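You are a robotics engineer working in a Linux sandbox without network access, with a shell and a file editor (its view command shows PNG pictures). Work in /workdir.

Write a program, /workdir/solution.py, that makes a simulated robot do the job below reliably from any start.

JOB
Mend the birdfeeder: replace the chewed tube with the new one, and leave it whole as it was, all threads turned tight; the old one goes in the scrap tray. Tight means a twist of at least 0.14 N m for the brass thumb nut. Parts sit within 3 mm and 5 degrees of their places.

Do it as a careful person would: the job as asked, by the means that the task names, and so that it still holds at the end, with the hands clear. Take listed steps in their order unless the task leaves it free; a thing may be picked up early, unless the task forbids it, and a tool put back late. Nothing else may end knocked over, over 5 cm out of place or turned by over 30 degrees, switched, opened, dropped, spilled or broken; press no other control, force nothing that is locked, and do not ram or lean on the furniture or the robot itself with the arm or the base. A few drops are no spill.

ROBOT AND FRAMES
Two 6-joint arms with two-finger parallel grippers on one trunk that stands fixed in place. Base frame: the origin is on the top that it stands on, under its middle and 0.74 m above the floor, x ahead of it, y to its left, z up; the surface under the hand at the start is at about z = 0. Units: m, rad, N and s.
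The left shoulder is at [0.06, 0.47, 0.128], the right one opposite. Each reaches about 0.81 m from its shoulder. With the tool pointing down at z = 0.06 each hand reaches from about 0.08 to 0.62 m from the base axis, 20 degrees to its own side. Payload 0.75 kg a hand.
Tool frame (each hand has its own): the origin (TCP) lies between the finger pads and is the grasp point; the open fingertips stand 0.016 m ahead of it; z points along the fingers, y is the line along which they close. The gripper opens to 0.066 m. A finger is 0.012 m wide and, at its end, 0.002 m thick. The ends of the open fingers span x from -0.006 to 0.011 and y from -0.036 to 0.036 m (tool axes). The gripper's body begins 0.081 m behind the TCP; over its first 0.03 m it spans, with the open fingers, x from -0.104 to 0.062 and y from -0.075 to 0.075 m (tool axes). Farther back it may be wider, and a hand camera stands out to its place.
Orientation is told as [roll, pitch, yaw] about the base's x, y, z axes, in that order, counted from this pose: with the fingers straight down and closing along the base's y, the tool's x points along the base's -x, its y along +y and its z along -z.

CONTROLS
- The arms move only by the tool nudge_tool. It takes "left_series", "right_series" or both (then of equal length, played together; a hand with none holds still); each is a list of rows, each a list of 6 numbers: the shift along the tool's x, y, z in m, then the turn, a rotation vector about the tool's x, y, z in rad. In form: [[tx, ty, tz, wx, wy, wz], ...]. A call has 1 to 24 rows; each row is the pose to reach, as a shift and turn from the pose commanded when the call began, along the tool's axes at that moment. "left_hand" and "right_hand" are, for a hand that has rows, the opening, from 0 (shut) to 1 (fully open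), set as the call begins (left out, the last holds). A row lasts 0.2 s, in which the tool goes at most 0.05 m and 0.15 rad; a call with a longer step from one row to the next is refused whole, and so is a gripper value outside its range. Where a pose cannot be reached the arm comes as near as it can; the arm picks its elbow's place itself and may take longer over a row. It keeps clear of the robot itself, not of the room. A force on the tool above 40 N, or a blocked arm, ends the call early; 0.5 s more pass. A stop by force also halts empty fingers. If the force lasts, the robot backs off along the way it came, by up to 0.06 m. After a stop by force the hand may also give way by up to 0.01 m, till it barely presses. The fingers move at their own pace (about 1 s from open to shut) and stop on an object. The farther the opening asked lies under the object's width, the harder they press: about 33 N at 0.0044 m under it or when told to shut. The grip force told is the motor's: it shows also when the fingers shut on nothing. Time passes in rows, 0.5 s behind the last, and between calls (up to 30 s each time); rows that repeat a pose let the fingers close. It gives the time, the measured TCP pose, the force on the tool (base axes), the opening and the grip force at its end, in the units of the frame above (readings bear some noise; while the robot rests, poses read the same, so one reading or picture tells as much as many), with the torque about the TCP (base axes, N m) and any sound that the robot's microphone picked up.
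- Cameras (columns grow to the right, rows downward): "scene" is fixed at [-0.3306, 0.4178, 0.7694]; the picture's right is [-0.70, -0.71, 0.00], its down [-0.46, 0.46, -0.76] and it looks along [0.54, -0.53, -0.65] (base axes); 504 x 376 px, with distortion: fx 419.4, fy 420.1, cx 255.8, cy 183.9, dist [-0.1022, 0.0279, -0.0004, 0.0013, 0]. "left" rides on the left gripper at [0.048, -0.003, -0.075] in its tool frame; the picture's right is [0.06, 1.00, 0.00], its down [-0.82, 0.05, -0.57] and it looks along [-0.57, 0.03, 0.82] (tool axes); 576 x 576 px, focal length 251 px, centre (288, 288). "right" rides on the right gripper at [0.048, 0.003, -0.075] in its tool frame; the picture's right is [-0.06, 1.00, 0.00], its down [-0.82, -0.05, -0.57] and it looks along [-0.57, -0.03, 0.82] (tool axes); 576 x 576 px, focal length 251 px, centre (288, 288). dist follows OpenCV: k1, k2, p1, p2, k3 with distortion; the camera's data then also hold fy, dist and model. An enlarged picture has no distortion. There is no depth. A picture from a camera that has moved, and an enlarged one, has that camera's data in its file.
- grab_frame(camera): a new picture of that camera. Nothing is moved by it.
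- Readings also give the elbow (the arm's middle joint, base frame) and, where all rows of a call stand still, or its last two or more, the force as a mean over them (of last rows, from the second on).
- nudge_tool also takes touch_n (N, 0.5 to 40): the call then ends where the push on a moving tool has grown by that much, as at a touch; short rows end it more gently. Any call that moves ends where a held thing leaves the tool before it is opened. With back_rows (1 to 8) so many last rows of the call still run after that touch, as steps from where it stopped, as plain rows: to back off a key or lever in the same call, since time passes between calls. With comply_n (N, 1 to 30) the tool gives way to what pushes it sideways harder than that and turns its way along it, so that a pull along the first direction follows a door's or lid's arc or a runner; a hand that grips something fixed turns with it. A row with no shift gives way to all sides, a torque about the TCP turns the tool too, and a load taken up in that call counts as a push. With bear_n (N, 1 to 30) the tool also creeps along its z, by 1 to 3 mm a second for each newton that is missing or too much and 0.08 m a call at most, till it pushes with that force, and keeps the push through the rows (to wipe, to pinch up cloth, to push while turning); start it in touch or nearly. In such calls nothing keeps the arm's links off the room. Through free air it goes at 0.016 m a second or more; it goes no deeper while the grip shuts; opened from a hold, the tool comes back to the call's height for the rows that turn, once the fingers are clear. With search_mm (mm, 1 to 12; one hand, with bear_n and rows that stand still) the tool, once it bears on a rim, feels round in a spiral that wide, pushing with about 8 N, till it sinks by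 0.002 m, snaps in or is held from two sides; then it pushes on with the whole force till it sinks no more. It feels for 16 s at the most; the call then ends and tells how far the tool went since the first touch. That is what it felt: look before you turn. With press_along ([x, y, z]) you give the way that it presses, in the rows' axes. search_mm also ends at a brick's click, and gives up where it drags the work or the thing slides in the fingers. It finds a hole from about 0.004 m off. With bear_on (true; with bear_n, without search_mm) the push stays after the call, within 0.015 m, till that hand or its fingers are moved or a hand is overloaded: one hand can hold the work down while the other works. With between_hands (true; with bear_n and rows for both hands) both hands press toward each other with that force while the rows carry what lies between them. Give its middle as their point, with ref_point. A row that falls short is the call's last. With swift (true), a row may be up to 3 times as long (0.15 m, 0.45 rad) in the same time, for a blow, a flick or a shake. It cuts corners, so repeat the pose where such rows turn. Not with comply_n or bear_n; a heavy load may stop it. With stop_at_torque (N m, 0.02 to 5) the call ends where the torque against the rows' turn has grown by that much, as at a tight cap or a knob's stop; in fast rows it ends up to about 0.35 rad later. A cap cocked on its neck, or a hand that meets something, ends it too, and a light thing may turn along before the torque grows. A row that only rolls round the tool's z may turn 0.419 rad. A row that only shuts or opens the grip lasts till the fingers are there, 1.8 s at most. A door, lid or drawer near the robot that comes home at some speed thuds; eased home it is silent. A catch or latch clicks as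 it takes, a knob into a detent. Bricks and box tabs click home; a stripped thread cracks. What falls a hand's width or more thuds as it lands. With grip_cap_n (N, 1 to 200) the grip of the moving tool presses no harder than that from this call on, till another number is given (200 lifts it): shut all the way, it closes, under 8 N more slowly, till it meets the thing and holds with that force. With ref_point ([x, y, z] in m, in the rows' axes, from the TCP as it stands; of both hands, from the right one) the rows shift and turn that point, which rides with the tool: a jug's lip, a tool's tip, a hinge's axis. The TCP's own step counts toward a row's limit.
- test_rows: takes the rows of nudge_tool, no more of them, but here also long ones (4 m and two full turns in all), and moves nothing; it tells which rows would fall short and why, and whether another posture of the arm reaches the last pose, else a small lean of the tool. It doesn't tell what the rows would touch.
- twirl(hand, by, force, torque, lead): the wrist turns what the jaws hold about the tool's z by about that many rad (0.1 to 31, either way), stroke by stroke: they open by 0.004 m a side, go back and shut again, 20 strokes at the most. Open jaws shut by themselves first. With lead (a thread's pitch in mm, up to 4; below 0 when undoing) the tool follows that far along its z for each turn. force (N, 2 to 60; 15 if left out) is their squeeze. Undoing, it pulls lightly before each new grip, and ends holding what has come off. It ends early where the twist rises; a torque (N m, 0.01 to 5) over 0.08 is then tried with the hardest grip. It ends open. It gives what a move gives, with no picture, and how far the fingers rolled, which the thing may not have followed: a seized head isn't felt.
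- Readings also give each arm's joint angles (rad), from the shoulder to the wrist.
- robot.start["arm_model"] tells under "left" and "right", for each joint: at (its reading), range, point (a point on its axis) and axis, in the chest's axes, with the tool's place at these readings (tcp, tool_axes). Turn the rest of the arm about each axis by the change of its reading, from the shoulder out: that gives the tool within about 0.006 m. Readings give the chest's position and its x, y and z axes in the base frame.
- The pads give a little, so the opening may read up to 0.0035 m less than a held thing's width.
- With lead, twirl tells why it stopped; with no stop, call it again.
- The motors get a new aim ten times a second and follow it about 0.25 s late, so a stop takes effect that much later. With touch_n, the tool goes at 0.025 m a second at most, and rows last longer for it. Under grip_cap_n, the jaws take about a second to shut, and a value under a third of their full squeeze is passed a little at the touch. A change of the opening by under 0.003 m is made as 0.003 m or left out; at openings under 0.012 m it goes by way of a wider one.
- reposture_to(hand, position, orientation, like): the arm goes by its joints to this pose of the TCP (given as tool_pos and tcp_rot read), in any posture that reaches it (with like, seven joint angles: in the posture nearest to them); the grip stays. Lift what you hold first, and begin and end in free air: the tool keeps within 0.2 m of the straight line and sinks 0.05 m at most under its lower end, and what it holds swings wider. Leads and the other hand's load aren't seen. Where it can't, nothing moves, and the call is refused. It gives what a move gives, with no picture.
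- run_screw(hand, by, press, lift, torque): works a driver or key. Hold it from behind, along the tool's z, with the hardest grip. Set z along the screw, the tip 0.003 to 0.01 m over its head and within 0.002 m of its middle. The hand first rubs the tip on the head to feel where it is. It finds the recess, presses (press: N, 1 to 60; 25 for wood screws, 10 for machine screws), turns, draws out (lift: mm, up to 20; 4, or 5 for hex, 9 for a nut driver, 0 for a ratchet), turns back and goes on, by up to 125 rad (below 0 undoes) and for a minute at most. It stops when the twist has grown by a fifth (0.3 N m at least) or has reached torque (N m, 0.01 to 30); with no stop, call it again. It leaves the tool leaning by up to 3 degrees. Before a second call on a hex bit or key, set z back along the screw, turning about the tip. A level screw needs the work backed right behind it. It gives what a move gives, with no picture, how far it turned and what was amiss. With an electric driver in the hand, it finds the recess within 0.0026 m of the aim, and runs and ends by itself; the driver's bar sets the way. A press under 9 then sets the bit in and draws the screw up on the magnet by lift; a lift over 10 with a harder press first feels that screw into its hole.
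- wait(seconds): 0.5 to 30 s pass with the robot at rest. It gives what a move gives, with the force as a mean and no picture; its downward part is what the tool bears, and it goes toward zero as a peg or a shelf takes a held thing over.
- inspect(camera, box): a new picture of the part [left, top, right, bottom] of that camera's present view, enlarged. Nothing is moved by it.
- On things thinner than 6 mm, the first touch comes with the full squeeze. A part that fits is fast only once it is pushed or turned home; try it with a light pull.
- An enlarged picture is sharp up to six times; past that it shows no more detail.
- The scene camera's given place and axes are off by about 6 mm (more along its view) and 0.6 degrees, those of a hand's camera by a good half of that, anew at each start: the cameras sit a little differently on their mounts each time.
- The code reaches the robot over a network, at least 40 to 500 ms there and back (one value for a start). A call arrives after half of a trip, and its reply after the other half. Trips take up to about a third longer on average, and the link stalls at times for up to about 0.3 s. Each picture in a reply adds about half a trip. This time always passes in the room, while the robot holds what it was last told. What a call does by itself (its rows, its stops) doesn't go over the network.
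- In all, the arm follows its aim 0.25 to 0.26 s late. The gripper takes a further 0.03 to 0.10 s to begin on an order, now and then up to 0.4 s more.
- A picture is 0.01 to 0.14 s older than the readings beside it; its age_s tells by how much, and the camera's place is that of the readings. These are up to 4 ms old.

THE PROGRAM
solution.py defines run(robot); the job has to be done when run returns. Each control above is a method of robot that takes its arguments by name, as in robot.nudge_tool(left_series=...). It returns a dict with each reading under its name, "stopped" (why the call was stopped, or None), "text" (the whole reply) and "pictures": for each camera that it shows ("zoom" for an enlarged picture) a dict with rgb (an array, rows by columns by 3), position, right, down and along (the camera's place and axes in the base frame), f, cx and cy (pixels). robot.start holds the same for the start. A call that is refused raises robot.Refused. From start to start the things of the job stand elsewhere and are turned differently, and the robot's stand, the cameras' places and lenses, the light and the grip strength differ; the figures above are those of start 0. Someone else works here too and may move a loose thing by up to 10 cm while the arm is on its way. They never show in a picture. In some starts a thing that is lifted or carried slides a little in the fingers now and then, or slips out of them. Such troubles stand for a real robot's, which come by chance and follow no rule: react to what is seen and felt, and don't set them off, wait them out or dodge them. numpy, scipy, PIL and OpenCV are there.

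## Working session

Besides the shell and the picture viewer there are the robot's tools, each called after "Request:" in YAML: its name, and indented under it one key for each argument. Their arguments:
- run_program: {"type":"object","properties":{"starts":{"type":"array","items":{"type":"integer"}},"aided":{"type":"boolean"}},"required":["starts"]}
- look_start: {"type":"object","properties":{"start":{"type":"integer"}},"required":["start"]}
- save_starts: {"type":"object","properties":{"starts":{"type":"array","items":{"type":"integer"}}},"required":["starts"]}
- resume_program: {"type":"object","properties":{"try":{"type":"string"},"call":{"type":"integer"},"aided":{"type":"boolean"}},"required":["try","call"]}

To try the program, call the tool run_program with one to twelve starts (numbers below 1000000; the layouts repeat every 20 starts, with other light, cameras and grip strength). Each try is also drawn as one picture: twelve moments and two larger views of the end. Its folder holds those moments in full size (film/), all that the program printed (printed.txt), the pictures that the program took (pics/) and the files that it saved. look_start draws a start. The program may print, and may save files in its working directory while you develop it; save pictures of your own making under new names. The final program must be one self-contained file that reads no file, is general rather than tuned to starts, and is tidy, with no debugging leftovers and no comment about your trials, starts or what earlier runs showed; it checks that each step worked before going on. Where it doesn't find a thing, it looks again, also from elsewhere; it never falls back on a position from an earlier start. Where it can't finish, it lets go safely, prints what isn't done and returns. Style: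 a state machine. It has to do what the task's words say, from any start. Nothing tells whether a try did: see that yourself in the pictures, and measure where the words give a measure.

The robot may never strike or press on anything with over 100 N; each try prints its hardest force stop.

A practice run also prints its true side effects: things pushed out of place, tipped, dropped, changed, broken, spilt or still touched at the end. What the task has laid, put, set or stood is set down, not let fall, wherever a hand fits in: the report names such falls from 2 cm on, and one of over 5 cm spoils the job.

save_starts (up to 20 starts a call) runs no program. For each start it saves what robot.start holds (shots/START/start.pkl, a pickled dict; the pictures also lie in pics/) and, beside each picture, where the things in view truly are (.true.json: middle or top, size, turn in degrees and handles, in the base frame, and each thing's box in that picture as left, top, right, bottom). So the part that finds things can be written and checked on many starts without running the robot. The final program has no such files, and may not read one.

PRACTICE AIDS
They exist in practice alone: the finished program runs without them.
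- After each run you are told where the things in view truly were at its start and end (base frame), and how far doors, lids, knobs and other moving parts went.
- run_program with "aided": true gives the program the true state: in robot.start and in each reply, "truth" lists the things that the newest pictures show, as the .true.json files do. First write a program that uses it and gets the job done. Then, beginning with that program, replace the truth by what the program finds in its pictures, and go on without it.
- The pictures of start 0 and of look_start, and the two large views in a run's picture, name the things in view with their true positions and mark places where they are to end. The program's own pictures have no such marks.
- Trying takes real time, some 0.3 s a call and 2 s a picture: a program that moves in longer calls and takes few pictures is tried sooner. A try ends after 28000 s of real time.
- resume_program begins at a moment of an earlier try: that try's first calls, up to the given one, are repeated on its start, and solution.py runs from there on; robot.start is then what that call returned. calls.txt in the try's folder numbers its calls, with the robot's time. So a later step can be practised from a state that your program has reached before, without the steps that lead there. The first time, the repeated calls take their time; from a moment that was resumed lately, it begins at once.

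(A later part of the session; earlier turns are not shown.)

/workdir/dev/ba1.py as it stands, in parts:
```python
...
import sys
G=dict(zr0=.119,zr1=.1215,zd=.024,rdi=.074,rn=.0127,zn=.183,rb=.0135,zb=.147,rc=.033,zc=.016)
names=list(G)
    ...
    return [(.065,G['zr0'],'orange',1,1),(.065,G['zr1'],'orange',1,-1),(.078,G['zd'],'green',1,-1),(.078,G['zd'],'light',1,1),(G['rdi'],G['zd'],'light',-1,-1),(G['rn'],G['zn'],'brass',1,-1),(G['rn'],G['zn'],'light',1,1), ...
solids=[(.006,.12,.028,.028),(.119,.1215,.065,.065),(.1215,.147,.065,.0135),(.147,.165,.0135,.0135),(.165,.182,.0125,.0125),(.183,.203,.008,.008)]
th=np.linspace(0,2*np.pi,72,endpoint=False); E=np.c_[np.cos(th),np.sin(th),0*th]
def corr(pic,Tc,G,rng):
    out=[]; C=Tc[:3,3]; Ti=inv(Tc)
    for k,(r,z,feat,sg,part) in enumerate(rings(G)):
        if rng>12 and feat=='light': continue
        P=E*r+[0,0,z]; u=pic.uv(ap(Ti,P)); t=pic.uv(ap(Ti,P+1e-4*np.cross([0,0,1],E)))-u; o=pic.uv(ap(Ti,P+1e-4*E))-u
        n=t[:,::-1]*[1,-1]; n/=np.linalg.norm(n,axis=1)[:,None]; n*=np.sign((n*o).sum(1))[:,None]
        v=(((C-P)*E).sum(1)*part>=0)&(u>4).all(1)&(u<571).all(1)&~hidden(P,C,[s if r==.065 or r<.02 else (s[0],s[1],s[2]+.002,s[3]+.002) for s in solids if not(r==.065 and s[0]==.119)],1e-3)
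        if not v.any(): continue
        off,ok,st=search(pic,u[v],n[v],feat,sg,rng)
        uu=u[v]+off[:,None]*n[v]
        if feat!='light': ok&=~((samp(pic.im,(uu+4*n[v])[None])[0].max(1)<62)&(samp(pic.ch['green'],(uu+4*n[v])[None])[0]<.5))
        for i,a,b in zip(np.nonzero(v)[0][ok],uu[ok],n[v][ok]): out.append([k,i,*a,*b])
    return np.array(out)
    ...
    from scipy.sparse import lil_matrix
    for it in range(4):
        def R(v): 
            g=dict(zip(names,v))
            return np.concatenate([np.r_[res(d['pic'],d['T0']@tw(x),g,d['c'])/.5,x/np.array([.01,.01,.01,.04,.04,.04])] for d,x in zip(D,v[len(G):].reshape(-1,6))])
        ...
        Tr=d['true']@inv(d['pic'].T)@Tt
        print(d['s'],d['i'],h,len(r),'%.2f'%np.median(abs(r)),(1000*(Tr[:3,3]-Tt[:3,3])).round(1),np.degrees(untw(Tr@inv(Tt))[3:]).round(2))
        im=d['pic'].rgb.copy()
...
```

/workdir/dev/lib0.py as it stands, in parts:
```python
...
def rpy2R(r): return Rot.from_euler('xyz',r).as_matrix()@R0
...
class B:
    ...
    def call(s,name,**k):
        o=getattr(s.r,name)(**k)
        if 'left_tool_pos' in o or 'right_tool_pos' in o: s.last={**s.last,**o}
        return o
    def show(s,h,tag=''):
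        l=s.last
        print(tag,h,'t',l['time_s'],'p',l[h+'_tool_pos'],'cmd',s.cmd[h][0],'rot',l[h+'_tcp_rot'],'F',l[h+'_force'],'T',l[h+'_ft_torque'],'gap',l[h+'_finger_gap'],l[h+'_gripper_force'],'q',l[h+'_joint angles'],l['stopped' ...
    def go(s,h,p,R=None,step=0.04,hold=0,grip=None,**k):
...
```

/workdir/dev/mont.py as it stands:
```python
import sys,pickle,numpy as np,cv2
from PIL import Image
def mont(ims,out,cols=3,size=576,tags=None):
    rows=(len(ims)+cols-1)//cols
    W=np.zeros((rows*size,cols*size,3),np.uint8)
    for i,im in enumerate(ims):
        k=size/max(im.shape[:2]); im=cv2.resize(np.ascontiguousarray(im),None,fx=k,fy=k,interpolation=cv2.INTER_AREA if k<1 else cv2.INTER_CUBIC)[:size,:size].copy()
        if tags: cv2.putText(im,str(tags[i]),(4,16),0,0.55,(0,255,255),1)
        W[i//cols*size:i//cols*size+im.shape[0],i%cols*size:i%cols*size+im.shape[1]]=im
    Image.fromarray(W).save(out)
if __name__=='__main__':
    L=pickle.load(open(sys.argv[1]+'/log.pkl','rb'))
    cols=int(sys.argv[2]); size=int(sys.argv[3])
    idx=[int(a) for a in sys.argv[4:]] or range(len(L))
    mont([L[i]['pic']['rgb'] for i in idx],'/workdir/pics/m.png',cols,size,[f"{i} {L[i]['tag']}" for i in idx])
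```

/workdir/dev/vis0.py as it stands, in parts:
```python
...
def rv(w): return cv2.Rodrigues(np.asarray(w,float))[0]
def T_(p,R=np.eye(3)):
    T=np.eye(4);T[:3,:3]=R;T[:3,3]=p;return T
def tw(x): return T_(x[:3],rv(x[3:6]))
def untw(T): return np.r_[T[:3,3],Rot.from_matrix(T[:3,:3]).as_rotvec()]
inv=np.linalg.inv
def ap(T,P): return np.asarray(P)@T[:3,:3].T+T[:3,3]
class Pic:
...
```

View /workdir/pics/m.png

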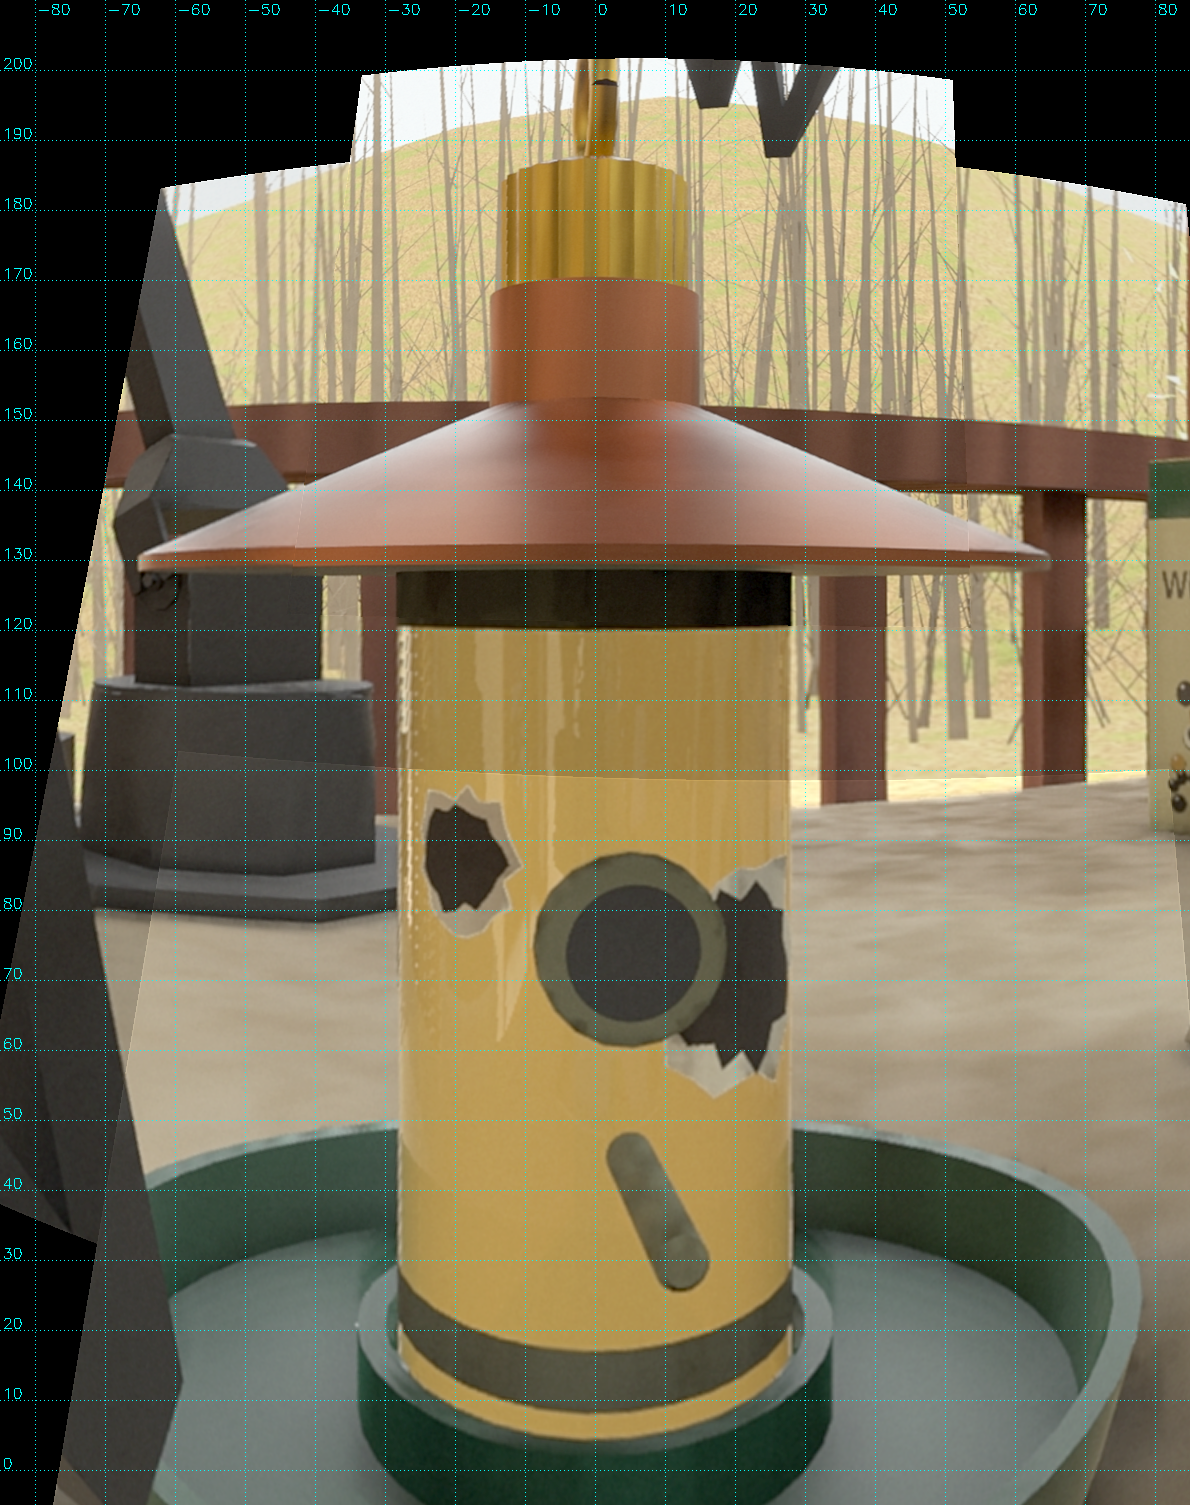

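```bash
cd /workdir/dev; python3 - <<'EOF'
s=open('ba1.py').read()
s=s.replace("G=dict(zr0=.119,zr1=.1215,zd=.024,rdi=.074,rn=.0127,zn=.183,rb=.0135,zb=.147,rc=.033,zc=.016)","G=dict(zr0=.126,zr1=.1285,zd=.022,rdi=.074,rn=.0127,zn=.181,rb=.015,zb=.149,rc=.034,zc=.016)")
s=s.replace("(.119,.1215,.065,.065),(.1215,.147,.065,.0135),(.147,.165,.0135,.0135),(.165,.182,.0125,.0125)","(.126,.1285,.065,.065),(.1285,.149,.065,.015),(.149,.165,.015,.015),(.165,.180,.0125,.0125)").replace("s[0]==.119","s[0]==.126")
s=s.replace("range(4)","range(2)").replace("        print(d['s'],d['i']","        if d['i']%3==0: print(d['s'],d['i']")
open('ba1.py','w').write(s)
EOF
time python3 ba1.py
cat > kin0.py <<'EOF'
from vis0 import *
J=[0,1,3,4,5,6]
class Kin:
    def __init__(s,m,chest=(0,0,.128)):
        s.q0=np.array(m['at'])[J]; s.pt=np.array(m['point'])[J]+chest; s.ax=np.array(m['axis'])[J]; s.ax/=np.linalg.norm(s.ax,axis=1)[:,None]
        U,_,V=np.linalg.svd(np.array(m['tool_axes']).T); s.T0=T_(np.array(m['tcp'])+chest,U@V)
    def fk(s,q):
        T=np.eye(4);P=[];A=[]
        for p,a,d in zip(s.pt,s.ax,q-s.q0):
            P.append(ap(T,p));A.append(T[:3,:3]@a); R=rv(a*d); T=T@T_(p-R@p,R)
        T=T@s.T0; P=np.array(P);A=np.array(A)
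        return T,np.c_[np.cross(A,T[:3,3]-P),A].T,P
    def ik(s,Tg,q):
        for _ in range(12):
            T,Jm,_=s.fk(q); e=np.r_[Tg[:3,3]-T[:3,3],untw(Tg@inv(T))[3:]]
            q=q+np.linalg.solve(Jm.T@Jm+1e-6*np.eye(6),Jm.T@e)
        return q
EOF
cat > em1.py <<'EOF'
from kin0 import *
D=pickle.load(open('cal1.pkl','rb'))
for s,h in((0,'left'),(0,'right'),(1,'left')):
    K=Kin(pickle.load(open(f'../shots/{s}/start.pkl','rb'))['arm_model'][h])
    S=[d for d in D if d['s']==s and d['h']==h]
    for d in S:
        d['Tt']=T_(d['read'][h+'_tool_pos'],rpy2R(d['read'][h+'_tcp_rot'])); d['q']=K.ik(d['Tt'],np.array(d['read'][h+'_joint angles'])[J])
    print('q diff',np.abs([d['q']-np.array(d['read'][h+'_joint angles'])[J] for d in S]).max(0))
    M=np.array([untw(inv(d['Tt'])@d['cam']) for d in S]); print('mount',M.mean(0),M.std(0))
    def err(v):
        out=[]
        for d in S:
            Tc=K.fk(d['q']+v[:6])[0]@inv(d['Tt'])@d['cam']@tw(v[6:12]); P=np.array(d['F'])+[0,0,.15]
            out.append(np.r_[ap(Tc@inv(d['true']),P)-P,(Tc@inv(d['true']))[:2,2]])
        return np.array(out)
    v=least_squares(lambda v:np.r_[(err(v)/[.0005,.0005,.001,.004,.004]).ravel(),v/np.r_[[.05]*6,[.003]*3,[.005]*3]],np.zeros(12),loss='soft_l1').x
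    print(s,h,'dq',np.degrees(v[:6]).round(2),'mount',1000*v[6:9],np.degrees(v[9:]))
    for d,e in zip(S,err(v)): print(d['i'],(e*[1e3,1e3,1e3,57.3,57.3]).round(2),d['q'].round(2))
EOF
python3 em1.py
```

```text
{'zr0': 0.12612, 'zr1': 0.12826, 'zd': 0.02223, 'rdi': 0.07387, 'rn': 0.01303, 'zn': 0.18139, 'rb': 0.01491, 'zb': 0.14904, 'rc': 0.03398, 'zc': 0.01813}
{'zr0': 0.12609, 'zr1': 0.12818, 'zd': 0.02217, 'rdi': 0.07385, 'rn': 0.01308, 'zn': 0.1814, 'rb': 0.01492, 'zb': 0.14903, 'rc': 0.03408, 'zc': 0.01829}
0 6 left 158 0.13 [2.9 2.8 2.1] [ 1.24 -1.77  0.09]
0 9 left 151 0.15 [1.  2.5 1.7] [ 1.17 -1.72 -0.02]
0 12 left 153 0.65 [ 7.3 -2.3  2.3] [ 1.3   0.07 -0.28]
0 15 left 131 0.51 [ 0.3 -1.4  2.5] [ 2.85 -2.13 -0.17]
0 18 left 148 0.18 [2.1 2.6 2. ] [ 1.19 -1.78  0.01]
0 21 left 155 0.18 [2.6 1.8 3.2] [ 0.64 -1.97  0.06]
0 24 left 193 0.20 [6.7 2.8 0.3] [ 1.24 -1.45 -1.99]
0 27 left 203 0.14 [3.7 3.3 1.9] [ 1.29 -1.68  0.27]
0 33 right 206 0.17 [ 8.5 -2.7 -1.8] [-1.53 -1.14 -0.83]
0 36 right 155 0.21 [ 7.8 -2.5 -1.5] [-1.55 -1.26  0.53]
0 39 right 155 0.24 [ 6.9 -4.2 -1.2] [-1.65 -1.33 -0.21]
0 42 right 138 0.66 [ 4.2  0.9 -0.6] [-3.18 -1.54 -0.21]
0 45 right 186 0.17 [ 6.  -1.  -1.3] [-1.62 -0.86 -0.46]
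0 48 right 180 0.16 [ 7.8 -2.8 -1.3] [-1.53 -1.2  -0.55]
0 51 right 194 0.16 [ 8.2 -2.9 -1.2] [-1.54 -1.22 -0.73]
0 54 right 213 0.20 [ 8.  -2.9 -1.8] [-1.55 -1.11 -0.96]
0 57 right 94 0.51 [ 3.5  1.5 -6.7] [-0.35  0.18 -0.89]
1 6 left 195 0.19 [ -0.6 -11.2  -3.8] [-2.36 -0.6  -0.24]
1 9 left 147 0.18 [ -3.5 -11.5  -4.1] [-2.3  -0.56 -0.27]
1 12 left 176 0.18 [-4.3 -2.8 -4.4] [-2.05 -0.79  0.06]
1 15 left 137 0.37 [ -3.7 -13.4  -4.3] [-1.41 -0.55 -0.3 ]
1 18 left 169 0.17 [ -1.9 -11.3  -4.2] [-2.32 -0.63 -0.29]
1 21 left 182 0.13 [ -2.3 -11.1  -3.1] [-2.63 -0.42 -0.53]
1 24 left 230 0.15 [ -1.4 -10.8   0.3] [-2.46 -0.48  1.38]
1 27 left 226 0.13 [  1.1 -11.1  -3.4] [-2.38 -0.73 -0.08]
1 33 right 211 0.14 [-3.1 -4.   4.3] [0.8  0.32 0.36]
1 36 right 199 0.16 [-2.3 -4.3  4.8] [0.72 0.33 0.1 ]
q diff [0.0014 0.0018 0.0022 0.0019 0.0017 0.0019]
mount [ 0.0483 -0.0032 -0.0744 -0.4901 -0.4638  1.4602] [0.0003 0.0002 0.0002 0.0011 0.0011 0.0013]
0 left dq [ 0.19 -0.14  0.01 -1.92  0.46  0.95] mount [-3.838   1.4549 -1.1213] [0.578  0.1492 0.112 ]
4 [ 0.09 -0.24 -0.54 -0.07 -0.12] [ 1.28 -0.15  1.5  -0.01  1.79 -0.09]
5 [ 1.28 -3.44 -2.68  0.25  1.29] [ 1.28 -0.15  1.83 -0.01  1.46 -0.09]
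6 [-0.23 -0.13 -0.13 -0.03 -0.1 ] [ 1.33  0.04  1.38 -0.01  1.71 -0.05]
7 [-0.06 -0.24  0.36 -0.01 -0.11] [ 1.35  0.19  1.16 -0.01  1.79 -0.03]
8 [-0.26 -0.04  0.14 -0.03 -0.11] [ 1.35  0.19  1.3  -0.01  1.66 -0.02]
9 [-0.02 -0.2   0.61 -0.05 -0.08] [ 1.37  0.37  0.88 -0.01  1.89 -0.  ]
10 [ 0.17  1.12 -0.22  0.02  1.74] [ 1.37  0.37  1.03 -0.01  1.77  0.  ]
11 [-0.69 -0.08 -0.21 -1.46  0.02] [ 1.37  0.37  1.04 -0.01  1.77  0.79]
12 [-0.02  0.49 -0.13 -1.31  0.59] [ 1.37  0.36  1.04 -0.01  1.76  1.59]
13 [-0.07  1.1  -0.29 -0.09  1.76] [ 1.37  0.36  1.04 -0.01  1.77  0.01]
14 [ 0.05  1.19 -0.38  0.45  1.74] [ 1.37  0.36  1.04 -0.01  1.77 -0.49]
15 [ 0.18  0.77 -0.23  0.24  1.6 ] [ 1.37  0.36  1.03 -0.01  1.77 -0.  ]
16 [0.94 1.41 0.83 0.29 0.69] [ 1.21  0.26  1.12 -0.01  1.79 -0.16]
17 [-0.36  0.08 -0.01 -0.46 -0.1 ] [ 1.21  0.25  1.13 -0.01  1.78 -0.66]
18 [-0.02 -0.14  0.15 -0.06 -0.13] [ 1.35  0.18  1.23 -0.01  1.76 -0.03]
19 [ 0.1  -0.23 -0.23  0.19 -0.06] [ 1.41  0.06  1.39 -0.01  1.72  0.33]
20 [-0.35 -0.11 -0.16 -0.   -0.12] [ 1.35  0.15  1.24 -0.01  1.75 -0.02]
21 [ 0.07 -0.07 -0.32 -0.02 -0.09] [ 1.49  0.08  1.39 -0.31  1.72  0.07]
22 [-0.01 -0.19  0.2  -0.09 -0.14] [ 1.17  0.08  1.37  0.29  1.75 -0.15]
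23 [-0.2  -0.1   0.01 -0.06 -0.1 ] [ 1.33  0.08  1.37 -0.    1.73 -0.05]
24 [ 0.13 -0.03  0.73 -0.07 -0.13] [ 1.27 -0.32  2.03  0.02  1.15 -0.11]
25 [ 0.26  0.88  1.83 -0.03 -0.1 ] [ 1.24 -0.48  2.31  0.1   0.73 -0.18]
26 [-0.11 -0.24 -0.04 -0.06 -0.17] [ 1.28 -0.16  1.84 -0.    1.45 -0.09]
27 [-0.07 -0.29 -0.21 -0.06 -0.12] [ 1.29 -0.14  1.48 -0.    1.79 -0.08]
q diff [0.0013 0.0034 0.0065 0.0042 0.004  0.0039]
mount [ 0.0477  0.0016 -0.0749 -0.4683 -0.4973  1.5759] [0.0005 0.0005 0.0005 0.0017 0.0013 0.0006]
0 right dq [ 0.04  0.12 -0.36 -1.55  1.53  2.09] mount [-0.891   0.7046  3.578 ] [0.0742 0.0718 0.0854]
32 [-0.1  -0.11 -0.01 -0.    0.06] [ 1.33  0.07  1.25 -0.01  1.83 -0.03]
33 [-0.01  0.01  0.29 -0.05  0.09] [ 1.33  0.07  1.61 -0.01  1.5  -0.04]
34 [-0.03  0.04 -0.39  0.    0.01] [ 1.36  0.26  1.09 -0.01  1.8  -0.01]
35 [-0.12 -0.03 -0.19  0.02 -0.05] [ 1.37  0.48  0.72 -0.01  1.95  0.  ]
36 [-0.13 -0.02 -0.02 -0.03  0.  ] [ 1.38  0.46  0.95 -0.01  1.78  0.  ]
37 [ 0.16  0.5   0.15 -0.04 -0.04] [ 1.39  0.72  0.33 -0.01  2.11  0.02]
38 [-0.09 -0.31 -0.18  0.01 -0.02] [ 1.39  0.62  0.67 -0.01  1.89  0.02]
39 [ 0.03 -0.13 -0.19  0.04 -0.22] [ 1.39  0.62  0.68 -0.01  1.89  0.81]
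40 [ 0.07 -0.44 -0.09 -0.04 -0.43] [ 1.39  0.62  0.68 -0.01  1.89  1.61]
41 [-0.19 -0.34 -0.1  -0.02 -0.06] [ 1.39  0.62  0.68 -0.01  1.89  0.03]
42 [ 0.01 -1.46 -0.84  0.17 -1.61] [ 1.39  0.62  0.68 -0.01  1.89 -0.47]
43 [-0.13 -0.36 -0.34 -0.03 -0.06] [ 1.39  0.61  0.69 -0.01  1.88  0.02]
44 [ 0.07 -0.02 -0.08 -0.04  0.06] [ 1.25  0.46  0.87 -0.01  1.85 -0.12]
45 [-0.08 -0.08 -0.72 -0.22  0.15] [ 1.25  0.46  0.88 -0.01  1.85 -0.62]
46 [-0.15  0.04 -0.11 -0.01  0.01] [ 1.37  0.38  0.99 -0.01  1.8  -0.01]
47 [-0.17  0.24  0.    0.09 -0.06] [ 1.43  0.25  1.19 -0.01  1.75  0.36]
48 [-0.05 -0.14 -0.21  0.01  0.  ] [ 1.38  0.34  1.02 -0.01  1.8   0.01]
49 [-0.13  0.18 -0.32  0.02  0.06] [ 1.5   0.27  1.2  -0.31  1.75  0.08]
50 [ 0.19  0.33 -0.33 -0.05  0.05] [ 1.22  0.26  1.19  0.28  1.76 -0.1 ]
51 [-0.03 -0.05 -0.23 -0.04  0.05] [ 1.36  0.26  1.18 -0.01  1.75 -0.02]
52 [ 0.11  0.    0.66 -0.06  0.08] [ 1.33 -0.14  1.91 -0.    1.11 -0.05]
53 [ 0.33 -0.2   1.23 -0.13  0.11] [ 1.31 -0.28  2.2   0.03  0.66 -0.09]
54 [ 0.17  0.2   0.26 -0.01  0.07] [ 1.32  0.01  1.69 -0.01  1.44 -0.05]
55 [ 0.09  0.43  0.09 -0.03  0.07] [ 1.33  0.03  1.34 -0.01  1.78 -0.04]
57 [-0.38  0.12  2.21  0.01  0.93] [ 1.38 -0.16  2.36 -0.07  0.34  0.07]
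59 [ 0.49 -0.46  1.01 -0.07 -0.05] [ 1.38 -0.16  2.36 -0.07  0.34  0.07]
q diff [0.0015 0.0023 0.0029 0.0023 0.0023 0.0026]
mount [ 0.0476 -0.003  -0.0744 -0.488  -0.4618  1.4601] [0.0002 0.0002 0.0001 0.0009 0.0011 0.0007]
1 left dq [ 1.24 -0.27  0.7   0.14 -2.47  1.57] mount [2.8734 2.3489 4.3873] [-0.3123  0.1754  0.0724]
4 [ 0.35 -0.47 -0.89 -0.   -0.12] [ 1.22 -0.29  1.65 -0.01  1.79 -0.14]
5 [-0.46 -0.43 -0.87  0.01 -0.1 ] [ 1.23 -0.3   1.97 -0.01  1.46 -0.14]
6 [-0.04 -0.22 -0.08 -0.01 -0.08] [ 1.29 -0.13  1.58 -0.01  1.69 -0.08]
7 [0.21 1.64 1.42 0.09 0.81] [ 1.32  0.01  1.39 -0.01  1.74 -0.05]
8 [ 0.04 -0.26  0.16  0.01 -0.07] [ 1.32  0.01  1.53 -0.01  1.61 -0.05]
9 [-0.06 -0.33  0.73  0.05 -0.01] [ 1.35  0.15  1.22 -0.01  1.77 -0.03]
10 [-0.13  0.22  0.35 -0.1   0.9 ] [ 1.35  0.15  1.31 -0.01  1.68 -0.03]
11 [-0.75  0.22  0.2  -1.    0.23] [ 1.35  0.15  1.32 -0.01  1.68  0.77]
12 [-0.12 -0.19  0.7   0.27 -0.28] [ 1.35  0.15  1.32 -0.01  1.68  1.57]
13 [0.22 0.82 0.25 0.26 1.79] [ 1.35  0.15  1.31 -0.01  1.68 -0.01]
14 [-0.33  0.72  0.31 -0.1   1.84] [ 1.35  0.15  1.32 -0.01  1.68 -0.51]
15 [0.02 0.25 0.5  0.02 0.89] [ 1.35  0.15  1.31 -0.01  1.69 -0.03]
16 [0.9  0.82 0.72 0.6  0.62] [ 1.17  0.08  1.35 -0.01  1.72 -0.21]
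17 [0.81 0.54 0.95 0.63 0.73] [ 1.16  0.08  1.36 -0.01  1.72 -0.7 ]
18 [-0.02 -0.26  0.32  0.03 -0.04] [ 1.32  0.01  1.45 -0.01  1.71 -0.06]
19 [ 0.44 -0.02 -0.07  0.02 -0.14] [ 1.39 -0.11  1.57 -0.01  1.7   0.31]
20 [ 0.06 -0.08  0.12 -0.01 -0.09] [ 1.32 -0.03  1.47 -0.01  1.7  -0.06]
21 [ 0.3  -0.57 -0.03  0.    0.01] [ 1.47 -0.1   1.59 -0.31  1.69  0.07]
22 [-0.21 -0.22 -0.36  0.02 -0.19] [ 1.12 -0.09  1.56  0.28  1.73 -0.21]
23 [ 0.01 -0.3  -0.32  0.03 -0.09] [ 1.29 -0.1   1.57 -0.01  1.7  -0.08]
24 [-0.23 -0.16 -1.59  0.07 -0.16] [ 1.19 -0.49  2.16  0.05  1.18 -0.2 ]
25 [-0.27  0.13 -2.56  0.18 -0.14] [ 1.13 -0.66  2.42  0.17  0.81 -0.32]
26 [-0.39 -0.26 -0.72 -0.01 -0.15] [ 1.23 -0.31  2.   -0.01  1.45 -0.14]
27 [ 0.23 -0.34 -0.87 -0.02 -0.13] [ 1.23 -0.29  1.64 -0.01  1.8  -0.14]
real	0m27.887s
user	0m33.054s
sys	0m1.120s
```

```bash
cd /workdir/dev; cat > db1.py <<'EOF'
from kin0 import *
seq=[(0,.14,.3,0,0,0),(0,.14,.2,0,0,0),(0,.08,.27,0,0,0),(0,.04,.28,0,0,0),(0,.04,.24,0,0,0),(0,0,.28,0,0,0),(0,0,.25,0,0,0),(0,0,.25,0,.8,0),(0,0,.25,0,1.6,0),(0,0,.25,0,0,0),(0,0,.25,0,-.5,0),(0,0,.25,0,0,0),(.06,.05,.27,0,0,0),(.06,.05,.27,0,-.5,0),(0,.05,.27,0,0,0),(-.03,.08,.27,0,0.3,0),(0,.05,.27,0,0,0),(0,.08,.27,0,0,.3),(0,.08,.27,0,0,-.3),(0,.08,.27,0,0,0),(0,.14,.2,-.3,0,0),(0,.14,.18,-.6,0,0),(0,.14,.2,0,0,0),(0,.14,.3,0,0,0)]
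D=pickle.load(open('cal1.pkl','rb'));h='left'
for s in (0,1):
    st=pickle.load(open(f'../shots/{s}/start.pkl','rb'));K=Kin(st['arm_model'][h]); qp=None
    M=inv(T_(st[h+'_tool_pos'],rpy2R(st[h+'_tcp_rot'])))@Pic(st['pictures'][h]).T; print(untw(M))
    for d,(dx,dy,z,pit,dyaw,rol) in zip([d for d in D if d['s']==s and d['h']==h],seq):
        q=K.ik(T_(d['read'][h+'_tool_pos'],rpy2R(d['read'][h+'_tcp_rot'])),np.array(d['read'][h+'_joint angles'])[J])
        q2=K.ik(d['cam']@inv(M),q)
        qc=K.ik(T_(np.array(d['F'])+[dx,dy,z],rpy2R([rol,pit,-1.37+dyaw])),q)
        if qp is not None: print((1000*(qc-qp)).round().astype(int),'read-cmd',(1000*(q-qc)).round(1),'later',(1000*(q2-q)).round(1))
        qp=qc
EOF
python3 db1.py
cat > fing.py <<'EOF'
from vis0 import *
def corners(pic,side):
    g=cv2.GaussianBlur(pic.rgb.astype('f'),(0,0),1); y=g[...,0]-g[...,2]
    m=((g.max(2)<70)&(y<18)).astype(np.uint8); m[270:]=0
    m=cv2.morphologyEx(m,cv2.MORPH_OPEN,np.ones((2,2),np.uint8))
    cs=[c[:,0] for c in cv2.findContours(m,cv2.RETR_EXTERNAL,cv2.CHAIN_APPROX_NONE)[0] if len(c)>100]
    c=sorted(cs,key=lambda c:side*c[:,0].mean())[-1]
    return cv2.approxPolyDP(c,1.5,True)[:,0].tolist()
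for s in (0,):
    L=pickle.load(open(f'../runs/004_start{s}/log.pkl','rb'))
    for l in L:
        if l['tag']=='fing':
            p=Pic(l['pic']); print(l['cam'],l['read'][l['cam']+'_finger_gap'],p.f,p.c,corners(p,-1),corners(p,1))
EOF
python3 fing.py
```

```text
[ 0.0481 -0.0032 -0.0744 -0.4875 -0.4615  1.4606]
[   0  -18  355    0 -337    0] read-cmd [-3.1 -4.2 -2.9 -6.6  1.5  0.6] later [ 0.3 -2.5  2.1  0.8 -3.3  0.2]
[  46  196 -460    0  264   46] read-cmd [  0.4 -10.9  11.2  -6.6  -9.7  -2.5] later [ 0.7 -1.9  1.3  0.6 -2.2  0.2]
[  24  151 -234    0   84   24] read-cmd [ -1.6 -14.   20.3  -7.  -13.5  -5.1] later [-0.3 -0.4  0.   0.5 -3.2 -0.1]
[   0  -25  169    0 -145    0] read-cmd [ 2.  12.1 -6.6 -5.2  1.4 -1.5] later [ 1.3 -2.4  3.6 -1.5 -3.5  0.7]
[  20  194 -422    0  228   20] read-cmd [ 2.5 -4.1  0.8 -7.4  1.2 -2.9] later [ 0.  -1.3  0.6  0.1 -2.8 -0.1]
[   0  -36  159    0 -123    0] read-cmd [ 5.3 32.5 -7.  -7.1  4.5  1.9] later [-0.1 -2.7  3.4 -0.1 -4.4 -1.1]
[  0   0   0   1   0 800] read-cmd [ 5.2 30.8 -5.1 -6.2  3.3 -4.1] later [ 0.8 -3.6  5.  -1.5 -3.7  1.1]
[  0   0   1   0  -1 800] read-cmd [ 4.6 28.7 -0.5 -6.4 -0.  -4.5] later [ 0.4 -1.2  0.6  0.3  0.7  0. ]
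[    0     1    -1    -1     1 -1600] read-cmd [ 4.4 27.2 -2.9 -6.9  1.8 10.1] later [-0.1 -2.5  3.2  0.1 -3.8 -0.8]
[   0    0    0    0    0 -500] read-cmd [ 3.4 25.7 -5.9 -7.1  8.3 10.2] later [ 0.4 -1.1  1.7  0.8 -5.3 -0.9]
[  0   0   0   0   0 500] read-cmd [ 3.5 25.5 -6.7 -9.2  2.3 -0.3] later [ 0.7 -1.8  2.8 -0.5 -3.9  2.5]
[-165 -112   97    0   15 -165] read-cmd [  8.2  36.6 -22.3  -8.4   5.7   9.4] later [ 0.  -2.5  2.2 -0.4 -3.  -0.8]
[   0    0    0    0    0 -500] read-cmd [ 5.1 28.3 -8.5 -7.   3.9 11.8] later [-0.1 -1.2  0.6  0.8 -2.1 -1.5]
[140 -68  94   0 -26 640] read-cmd [ 1.4 27.6 -6.5 -5.8  4.7 -1.6] later [ 0.3 -2.1  2.3 -0.2 -3.2 -0.2]
[  62 -127  164    0  -37  362] read-cmd [ 3.4 26.2 -5.4 -7.4  4.  -2.7] later [ 0.7 -7.4  7.4 -1.5 -7.4  4. ]
[ -62  127 -164    0   37 -362] read-cmd [ 3.2 -7.3  4.8 -5.   0.4  6.3] later [ 0.6 -0.5  1.3  0.2 -2.7  0.5]
[ 140 -102  164 -301  -33   99] read-cmd [ 2.5 26.6 -7.6 -4.7  2.9 -3.1] later [ 0.9 -1.4  1.6 -2.  -1.8  0.9]
[-315   18  -23  600   30 -228] read-cmd [  5.2   3.9   0.5 -10.7  -2.8   4.2] later [ 0.1 -2.2  2.  -0.2 -2.9  1. ]
[ 156  -21   -4 -299  -29  111] read-cmd [-0.2 25.8  0.4 -3.6  6.7 -4.8] later [ 0.6 -3.4  3.8 -0.1 -4.3  0.5]
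[ -67 -386  671   36 -583  -78] read-cmd [ 12.9  17.8  -8.3 -12.9  10.3  13.5] later [ 0.2 -3.4  3.3  0.  -4.   0.8]
[ -30 -155  277   84 -415  -85] read-cmd [ 10.2  10.4  -4.  -20.2   3.1  24.7] later [ 1.3 -2.9  3.1 -0.4 -3.4  1.9]
[  51  345 -488 -120  734  116] read-cmd [  3.5 -11.9   9.1  -4.4  -4.6   6. ] later [ 0.5 -1.7  0.4 -0.3 -1.2 -0.2]
[   0   18 -355    0  337    0] read-cmd [  6.8 -10.    6.3  -4.7  -1.6   7.8] later [ 0.3 -0.7 -0.8 -0.2 -2.  -1.2]
[ 0.0478 -0.0034 -0.0744 -0.4889 -0.4598  1.4613]
[   0  -19  353    0 -333    0] read-cmd [ 4.4  6.9 -7.1 -7.2  1.3  5.1] later [-3.1  1.8 -1.5  2.9 -0.3 -3.9]
[  63  189 -420    0  232   63] read-cmd [  5.8 -14.   16.4  -6.7  -7.    5. ] later [-2.1  0.6 -1.8  2.1  0.8 -1.6]
[  31  136 -191    0   55   31] read-cmd [  4.  -12.   16.3  -6.9  -8.7   2.8] later [-1.5  2.4 -3.   2.2  0.8 -1.1]
[   0  -15  152    0 -137    0] read-cmd [ 5.4  5.1  2.2 -7.3 -0.6  3.1] later [-2.9  0.3 -0.1  2.2 -1.  -2.3]
[  25  156 -335    0  179   25] read-cmd [  3.1 -15.   31.3  -7.1 -18.5  -0.3] later [-0.5  4.1 -4.7  1.5  1.9  0.1]
[   0  -19  127    0 -108    0] read-cmd [ 3.9  7.3  0.2 -7.2 -0.7 -0.9] later [-0.9  0.6 -0.2  1.6 -1.   0.3]
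[  0   0   0   1   0 800] read-cmd [  4.7   6.8   1.6 -10.   -1.5  -0.4] later [-0.5 -0.6  1.1  1.3 -0.6 -0.1]
[  0   0   0   0  -1 800] read-cmd [ 4.1  7.5  0.4 -8.   1.1 -3.8] later [ 1.3  0.2 -0.  -1.8  0.5  1. ]
[    0     0    -1    -1     1 -1600] read-cmd [  4.4   7.6  -0.2 -10.2   1.4  12.3] later [-0.9  0.  -0.   1.6 -1.7 -1.3]
[   0    0    0    0    0 -500] read-cmd [  5.3   6.3   1.3 -12.1  -0.6  12. ] later [-1.3  2.6 -3.9  3.   2.  -0.7]
[  0   0   0   0   0 500] read-cmd [  6.9   8.1  -2.1 -11.3   4.7   1.5] later [-2.4 -0.4  0.5  2.8 -2.  -1.8]
[-189  -93   53    0   40 -189] read-cmd [ 10.7  28.7 -12.3 -10.2  -2.1   9.2] later [-2.1  1.2 -1.3  2.9 -0.3 -1. ]
[   0    0    0    0    0 -500] read-cmd [ 6.1 26.4 -7.1 -7.  -0.3 11.2] later [-1.1  2.7 -4.6  2.6  2.4 -0.3]
[157 -69  84   0 -15 657] read-cmd [  5.2  23.8  -2.1 -10.2  -2.3   1.9] later [-1.3  0.6 -1.6  2.3  0.1 -0.3]
[  67 -120  135    0  -15  368] read-cmd [  7.2  23.3 -11.5 -12.6   4.8   2.6] later [-1.6  0.4 -0.6  1.6  0.7 -0.7]
[ -67  120 -135    0   15 -368] read-cmd [  8.4 -10.4  16.7  -9.2  -4.8   3.2] later [-2.5  0.8 -1.7  2.7 -0.7 -1.4]
[ 159  -98  141 -301  -17  127] read-cmd [ 3.7 19.7 -4.7 -5.3  3.2 -1.8] later [-2.   0.3 -1.4  1.9 -1.1 -0.8]
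[-361   31  -35  594   49 -289] read-cmd [  9.1  -7.4   2.5 -14.1  -5.5  11.7] later [-2.5 -0.5  1.   2.7 -1.2 -1.4]
[ 178  -30    3 -294  -45  139] read-cmd [ 4.7 16.4  4.4 -6.9  1.7 -0.2] later [-1.1  0.5 -0.1  0.9 -1.1 -0.7]
[-104 -385  605   59 -515 -118] read-cmd [  4.5  12.9  -3.2 -10.3  -3.5   1. ] later [-3.5  1.3 -0.7  4.1 -0.1 -3.5]
[ -64 -173  260  135 -369 -142] read-cmd [ 12.    7.3  -2.2 -22.9  -0.4  19.2] later [ -9.2   0.3   0.3  13.5  -0.  -15.9]
[ 105  369 -445 -194  652  197] read-cmd [  1.6 -12.7  15.3  -5.7 -12.5   7.3] later [-2.5  1.4 -1.7  1.8  1.1 -2.9]
[   0   19 -353    0  333    0] read-cmd [  8.3 -10.7   9.   -9.   -0.5   6.3] later [-2.7 -0.  -0.2  2.6 -1.3 -2.1]
left 0.0659 656.8 [282.3 308.4] [[84, 175], [68, 175], [0, 193], [0, 270], [78, 270], [80, 268], [80, 263], [92, 231]] [[521, 199], [505, 250], [510, 270], [575, 270], [575, 214], [531, 199]]
left 0.04 656.8 [282.3 308.4] [[171, 179], [160, 179], [0, 232], [0, 270], [164, 270], [174, 235]] [[437, 194], [426, 245], [431, 270], [575, 270], [575, 244], [570, 244], [529, 227], [506, 220], [444, 194]]
left 0.0202 656.8 [282.3 308.4] [[237, 183], [229, 182], [58, 252], [52, 252], [47, 247], [42, 246], [49, 252], [15, 270], [230, 270], [237, 239]] [[364, 242], [368, 270], [554, 270], [545, 263], [492, 242], [380, 191], [372, 191]]
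left 0.0659 656.8 [282.3 308.4] [[84, 175], [70, 175], [0, 193], [0, 270], [79, 270], [92, 233]] [[520, 199], [505, 249], [505, 257], [510, 270], [575, 270], [575, 215], [529, 199]]
right 0.0659 656.8 [282.3 308.4] [[57, 184], [49, 184], [0, 199], [0, 270], [64, 270], [73, 239]] [[522, 155], [512, 219], [533, 270], [575, 270], [575, 165], [534, 155]]
right 0.04 656.8 [282.3 308.4] [[146, 179], [124, 184], [0, 230], [0, 270], [149, 270], [157, 241], [157, 232]] [[429, 161], [424, 223], [439, 270], [575, 270], [575, 197], [444, 161]]
right 0.0202 656.8 [282.3 308.4] [[215, 175], [205, 175], [7, 262], [0, 263], [0, 270], [217, 270], [223, 230]] [[399, 0], [402, 5], [412, 7], [447, 33], [456, 36], [460, 43], [469, 44], [492, 61], [507, 68], [513, 75], [534, 85], [551, 100], [560, 101], [575, 114], [575, 62], [569, 62], [566, 65], [557, 67], [553, 66], [551, 70], [541, 71], [521, 56], [516, 49], [509, 46], [508, 43], [482, 36], [460, 19], [434, 5], [431, 0]]
right 0.0652 656.8 [282.3 308.4] [[59, 184], [50, 184], [0, 200], [0, 270], [67, 269], [75, 245], [75, 238]] [[520, 155], [509, 218], [531, 270], [575, 270], [575, 165], [537, 156]]
```

```bash
cd /workdir/dev; cat > e3.py <<'EOF'
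def run(robot):
    b=B(robot); rng=np.random.default_rng(2); out=[]
    t0=time.time()
    b.go('right',[0.25,-0.33,0.3],rpy2R([0,0,.6])); b.go('left',[0.25,0.33,0.3],rpy2R([0,0,-.6]))
    for h,s in(('left',1),('right',-1)):
        K=Kin(robot.start['arm_model'][h])
        for p,pit in (((.2,.25*s,.22),0),((.15,.12*s,.28),0),((.15,.03*s,.275),0),((.15,.12*s,.26),-.5)):
            o=b.call('reposture_to',hand=h,position=list(p),orientation=[0,pit,-1.3*s],like=b.last[h+'_joint angles']); b.cmd[h]=(np.array(p),rpy2R([0,pit,-1.3*s]))
            if pit: print(o['text'][-200:]); b.show(h)
            q0=K.ik(T_(*b.cmd[h]),np.array(b.last[h+'_joint angles'])[J])
            out.append((h,'rep',T_(*b.cmd[h]),{k:v for k,v in o.items() if k not in('pictures','truth')}))
            d=np.zeros(6)
            for i in range(16):
                d=rng.uniform(-1,1,6)*[.02,.05,.05,.03,.03,.03] if i%4==0 else d+rng.uniform(-1,1,6)*[.005,.015,.012,.008,.008,.008]
                T=K.fk(q0+d)[0]
                o=b.go(h,T[:3,3],T[:3,:3],step=.012)
                out.append((h,'go',T,{k:v for k,v in o.items() if k not in('pictures','truth')}))
                if i%4==0:
                    o=b.call('wait',seconds=1); out.append((h,'wait',T,{k:v for k,v in o.items() if k not in('pictures','truth')}))
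        b.go(h,[0.25,s*0.33,0.3],rpy2R([0,0,-.6*s]))
    print(b.r.test_rows(right_series=[[0,.5,0,0,0,0],[0,0,-.4,0,0,0]]))
    pickle.dump(out,open('out.pkl','wb')); print('real',time.time()-t0)
EOF
cat lib0.py vis0.py kin0.py e3.py | grep -v '^from \(lib0\|vis0\|kin0\)' > ../solution.py
```

```text
(no output)
```

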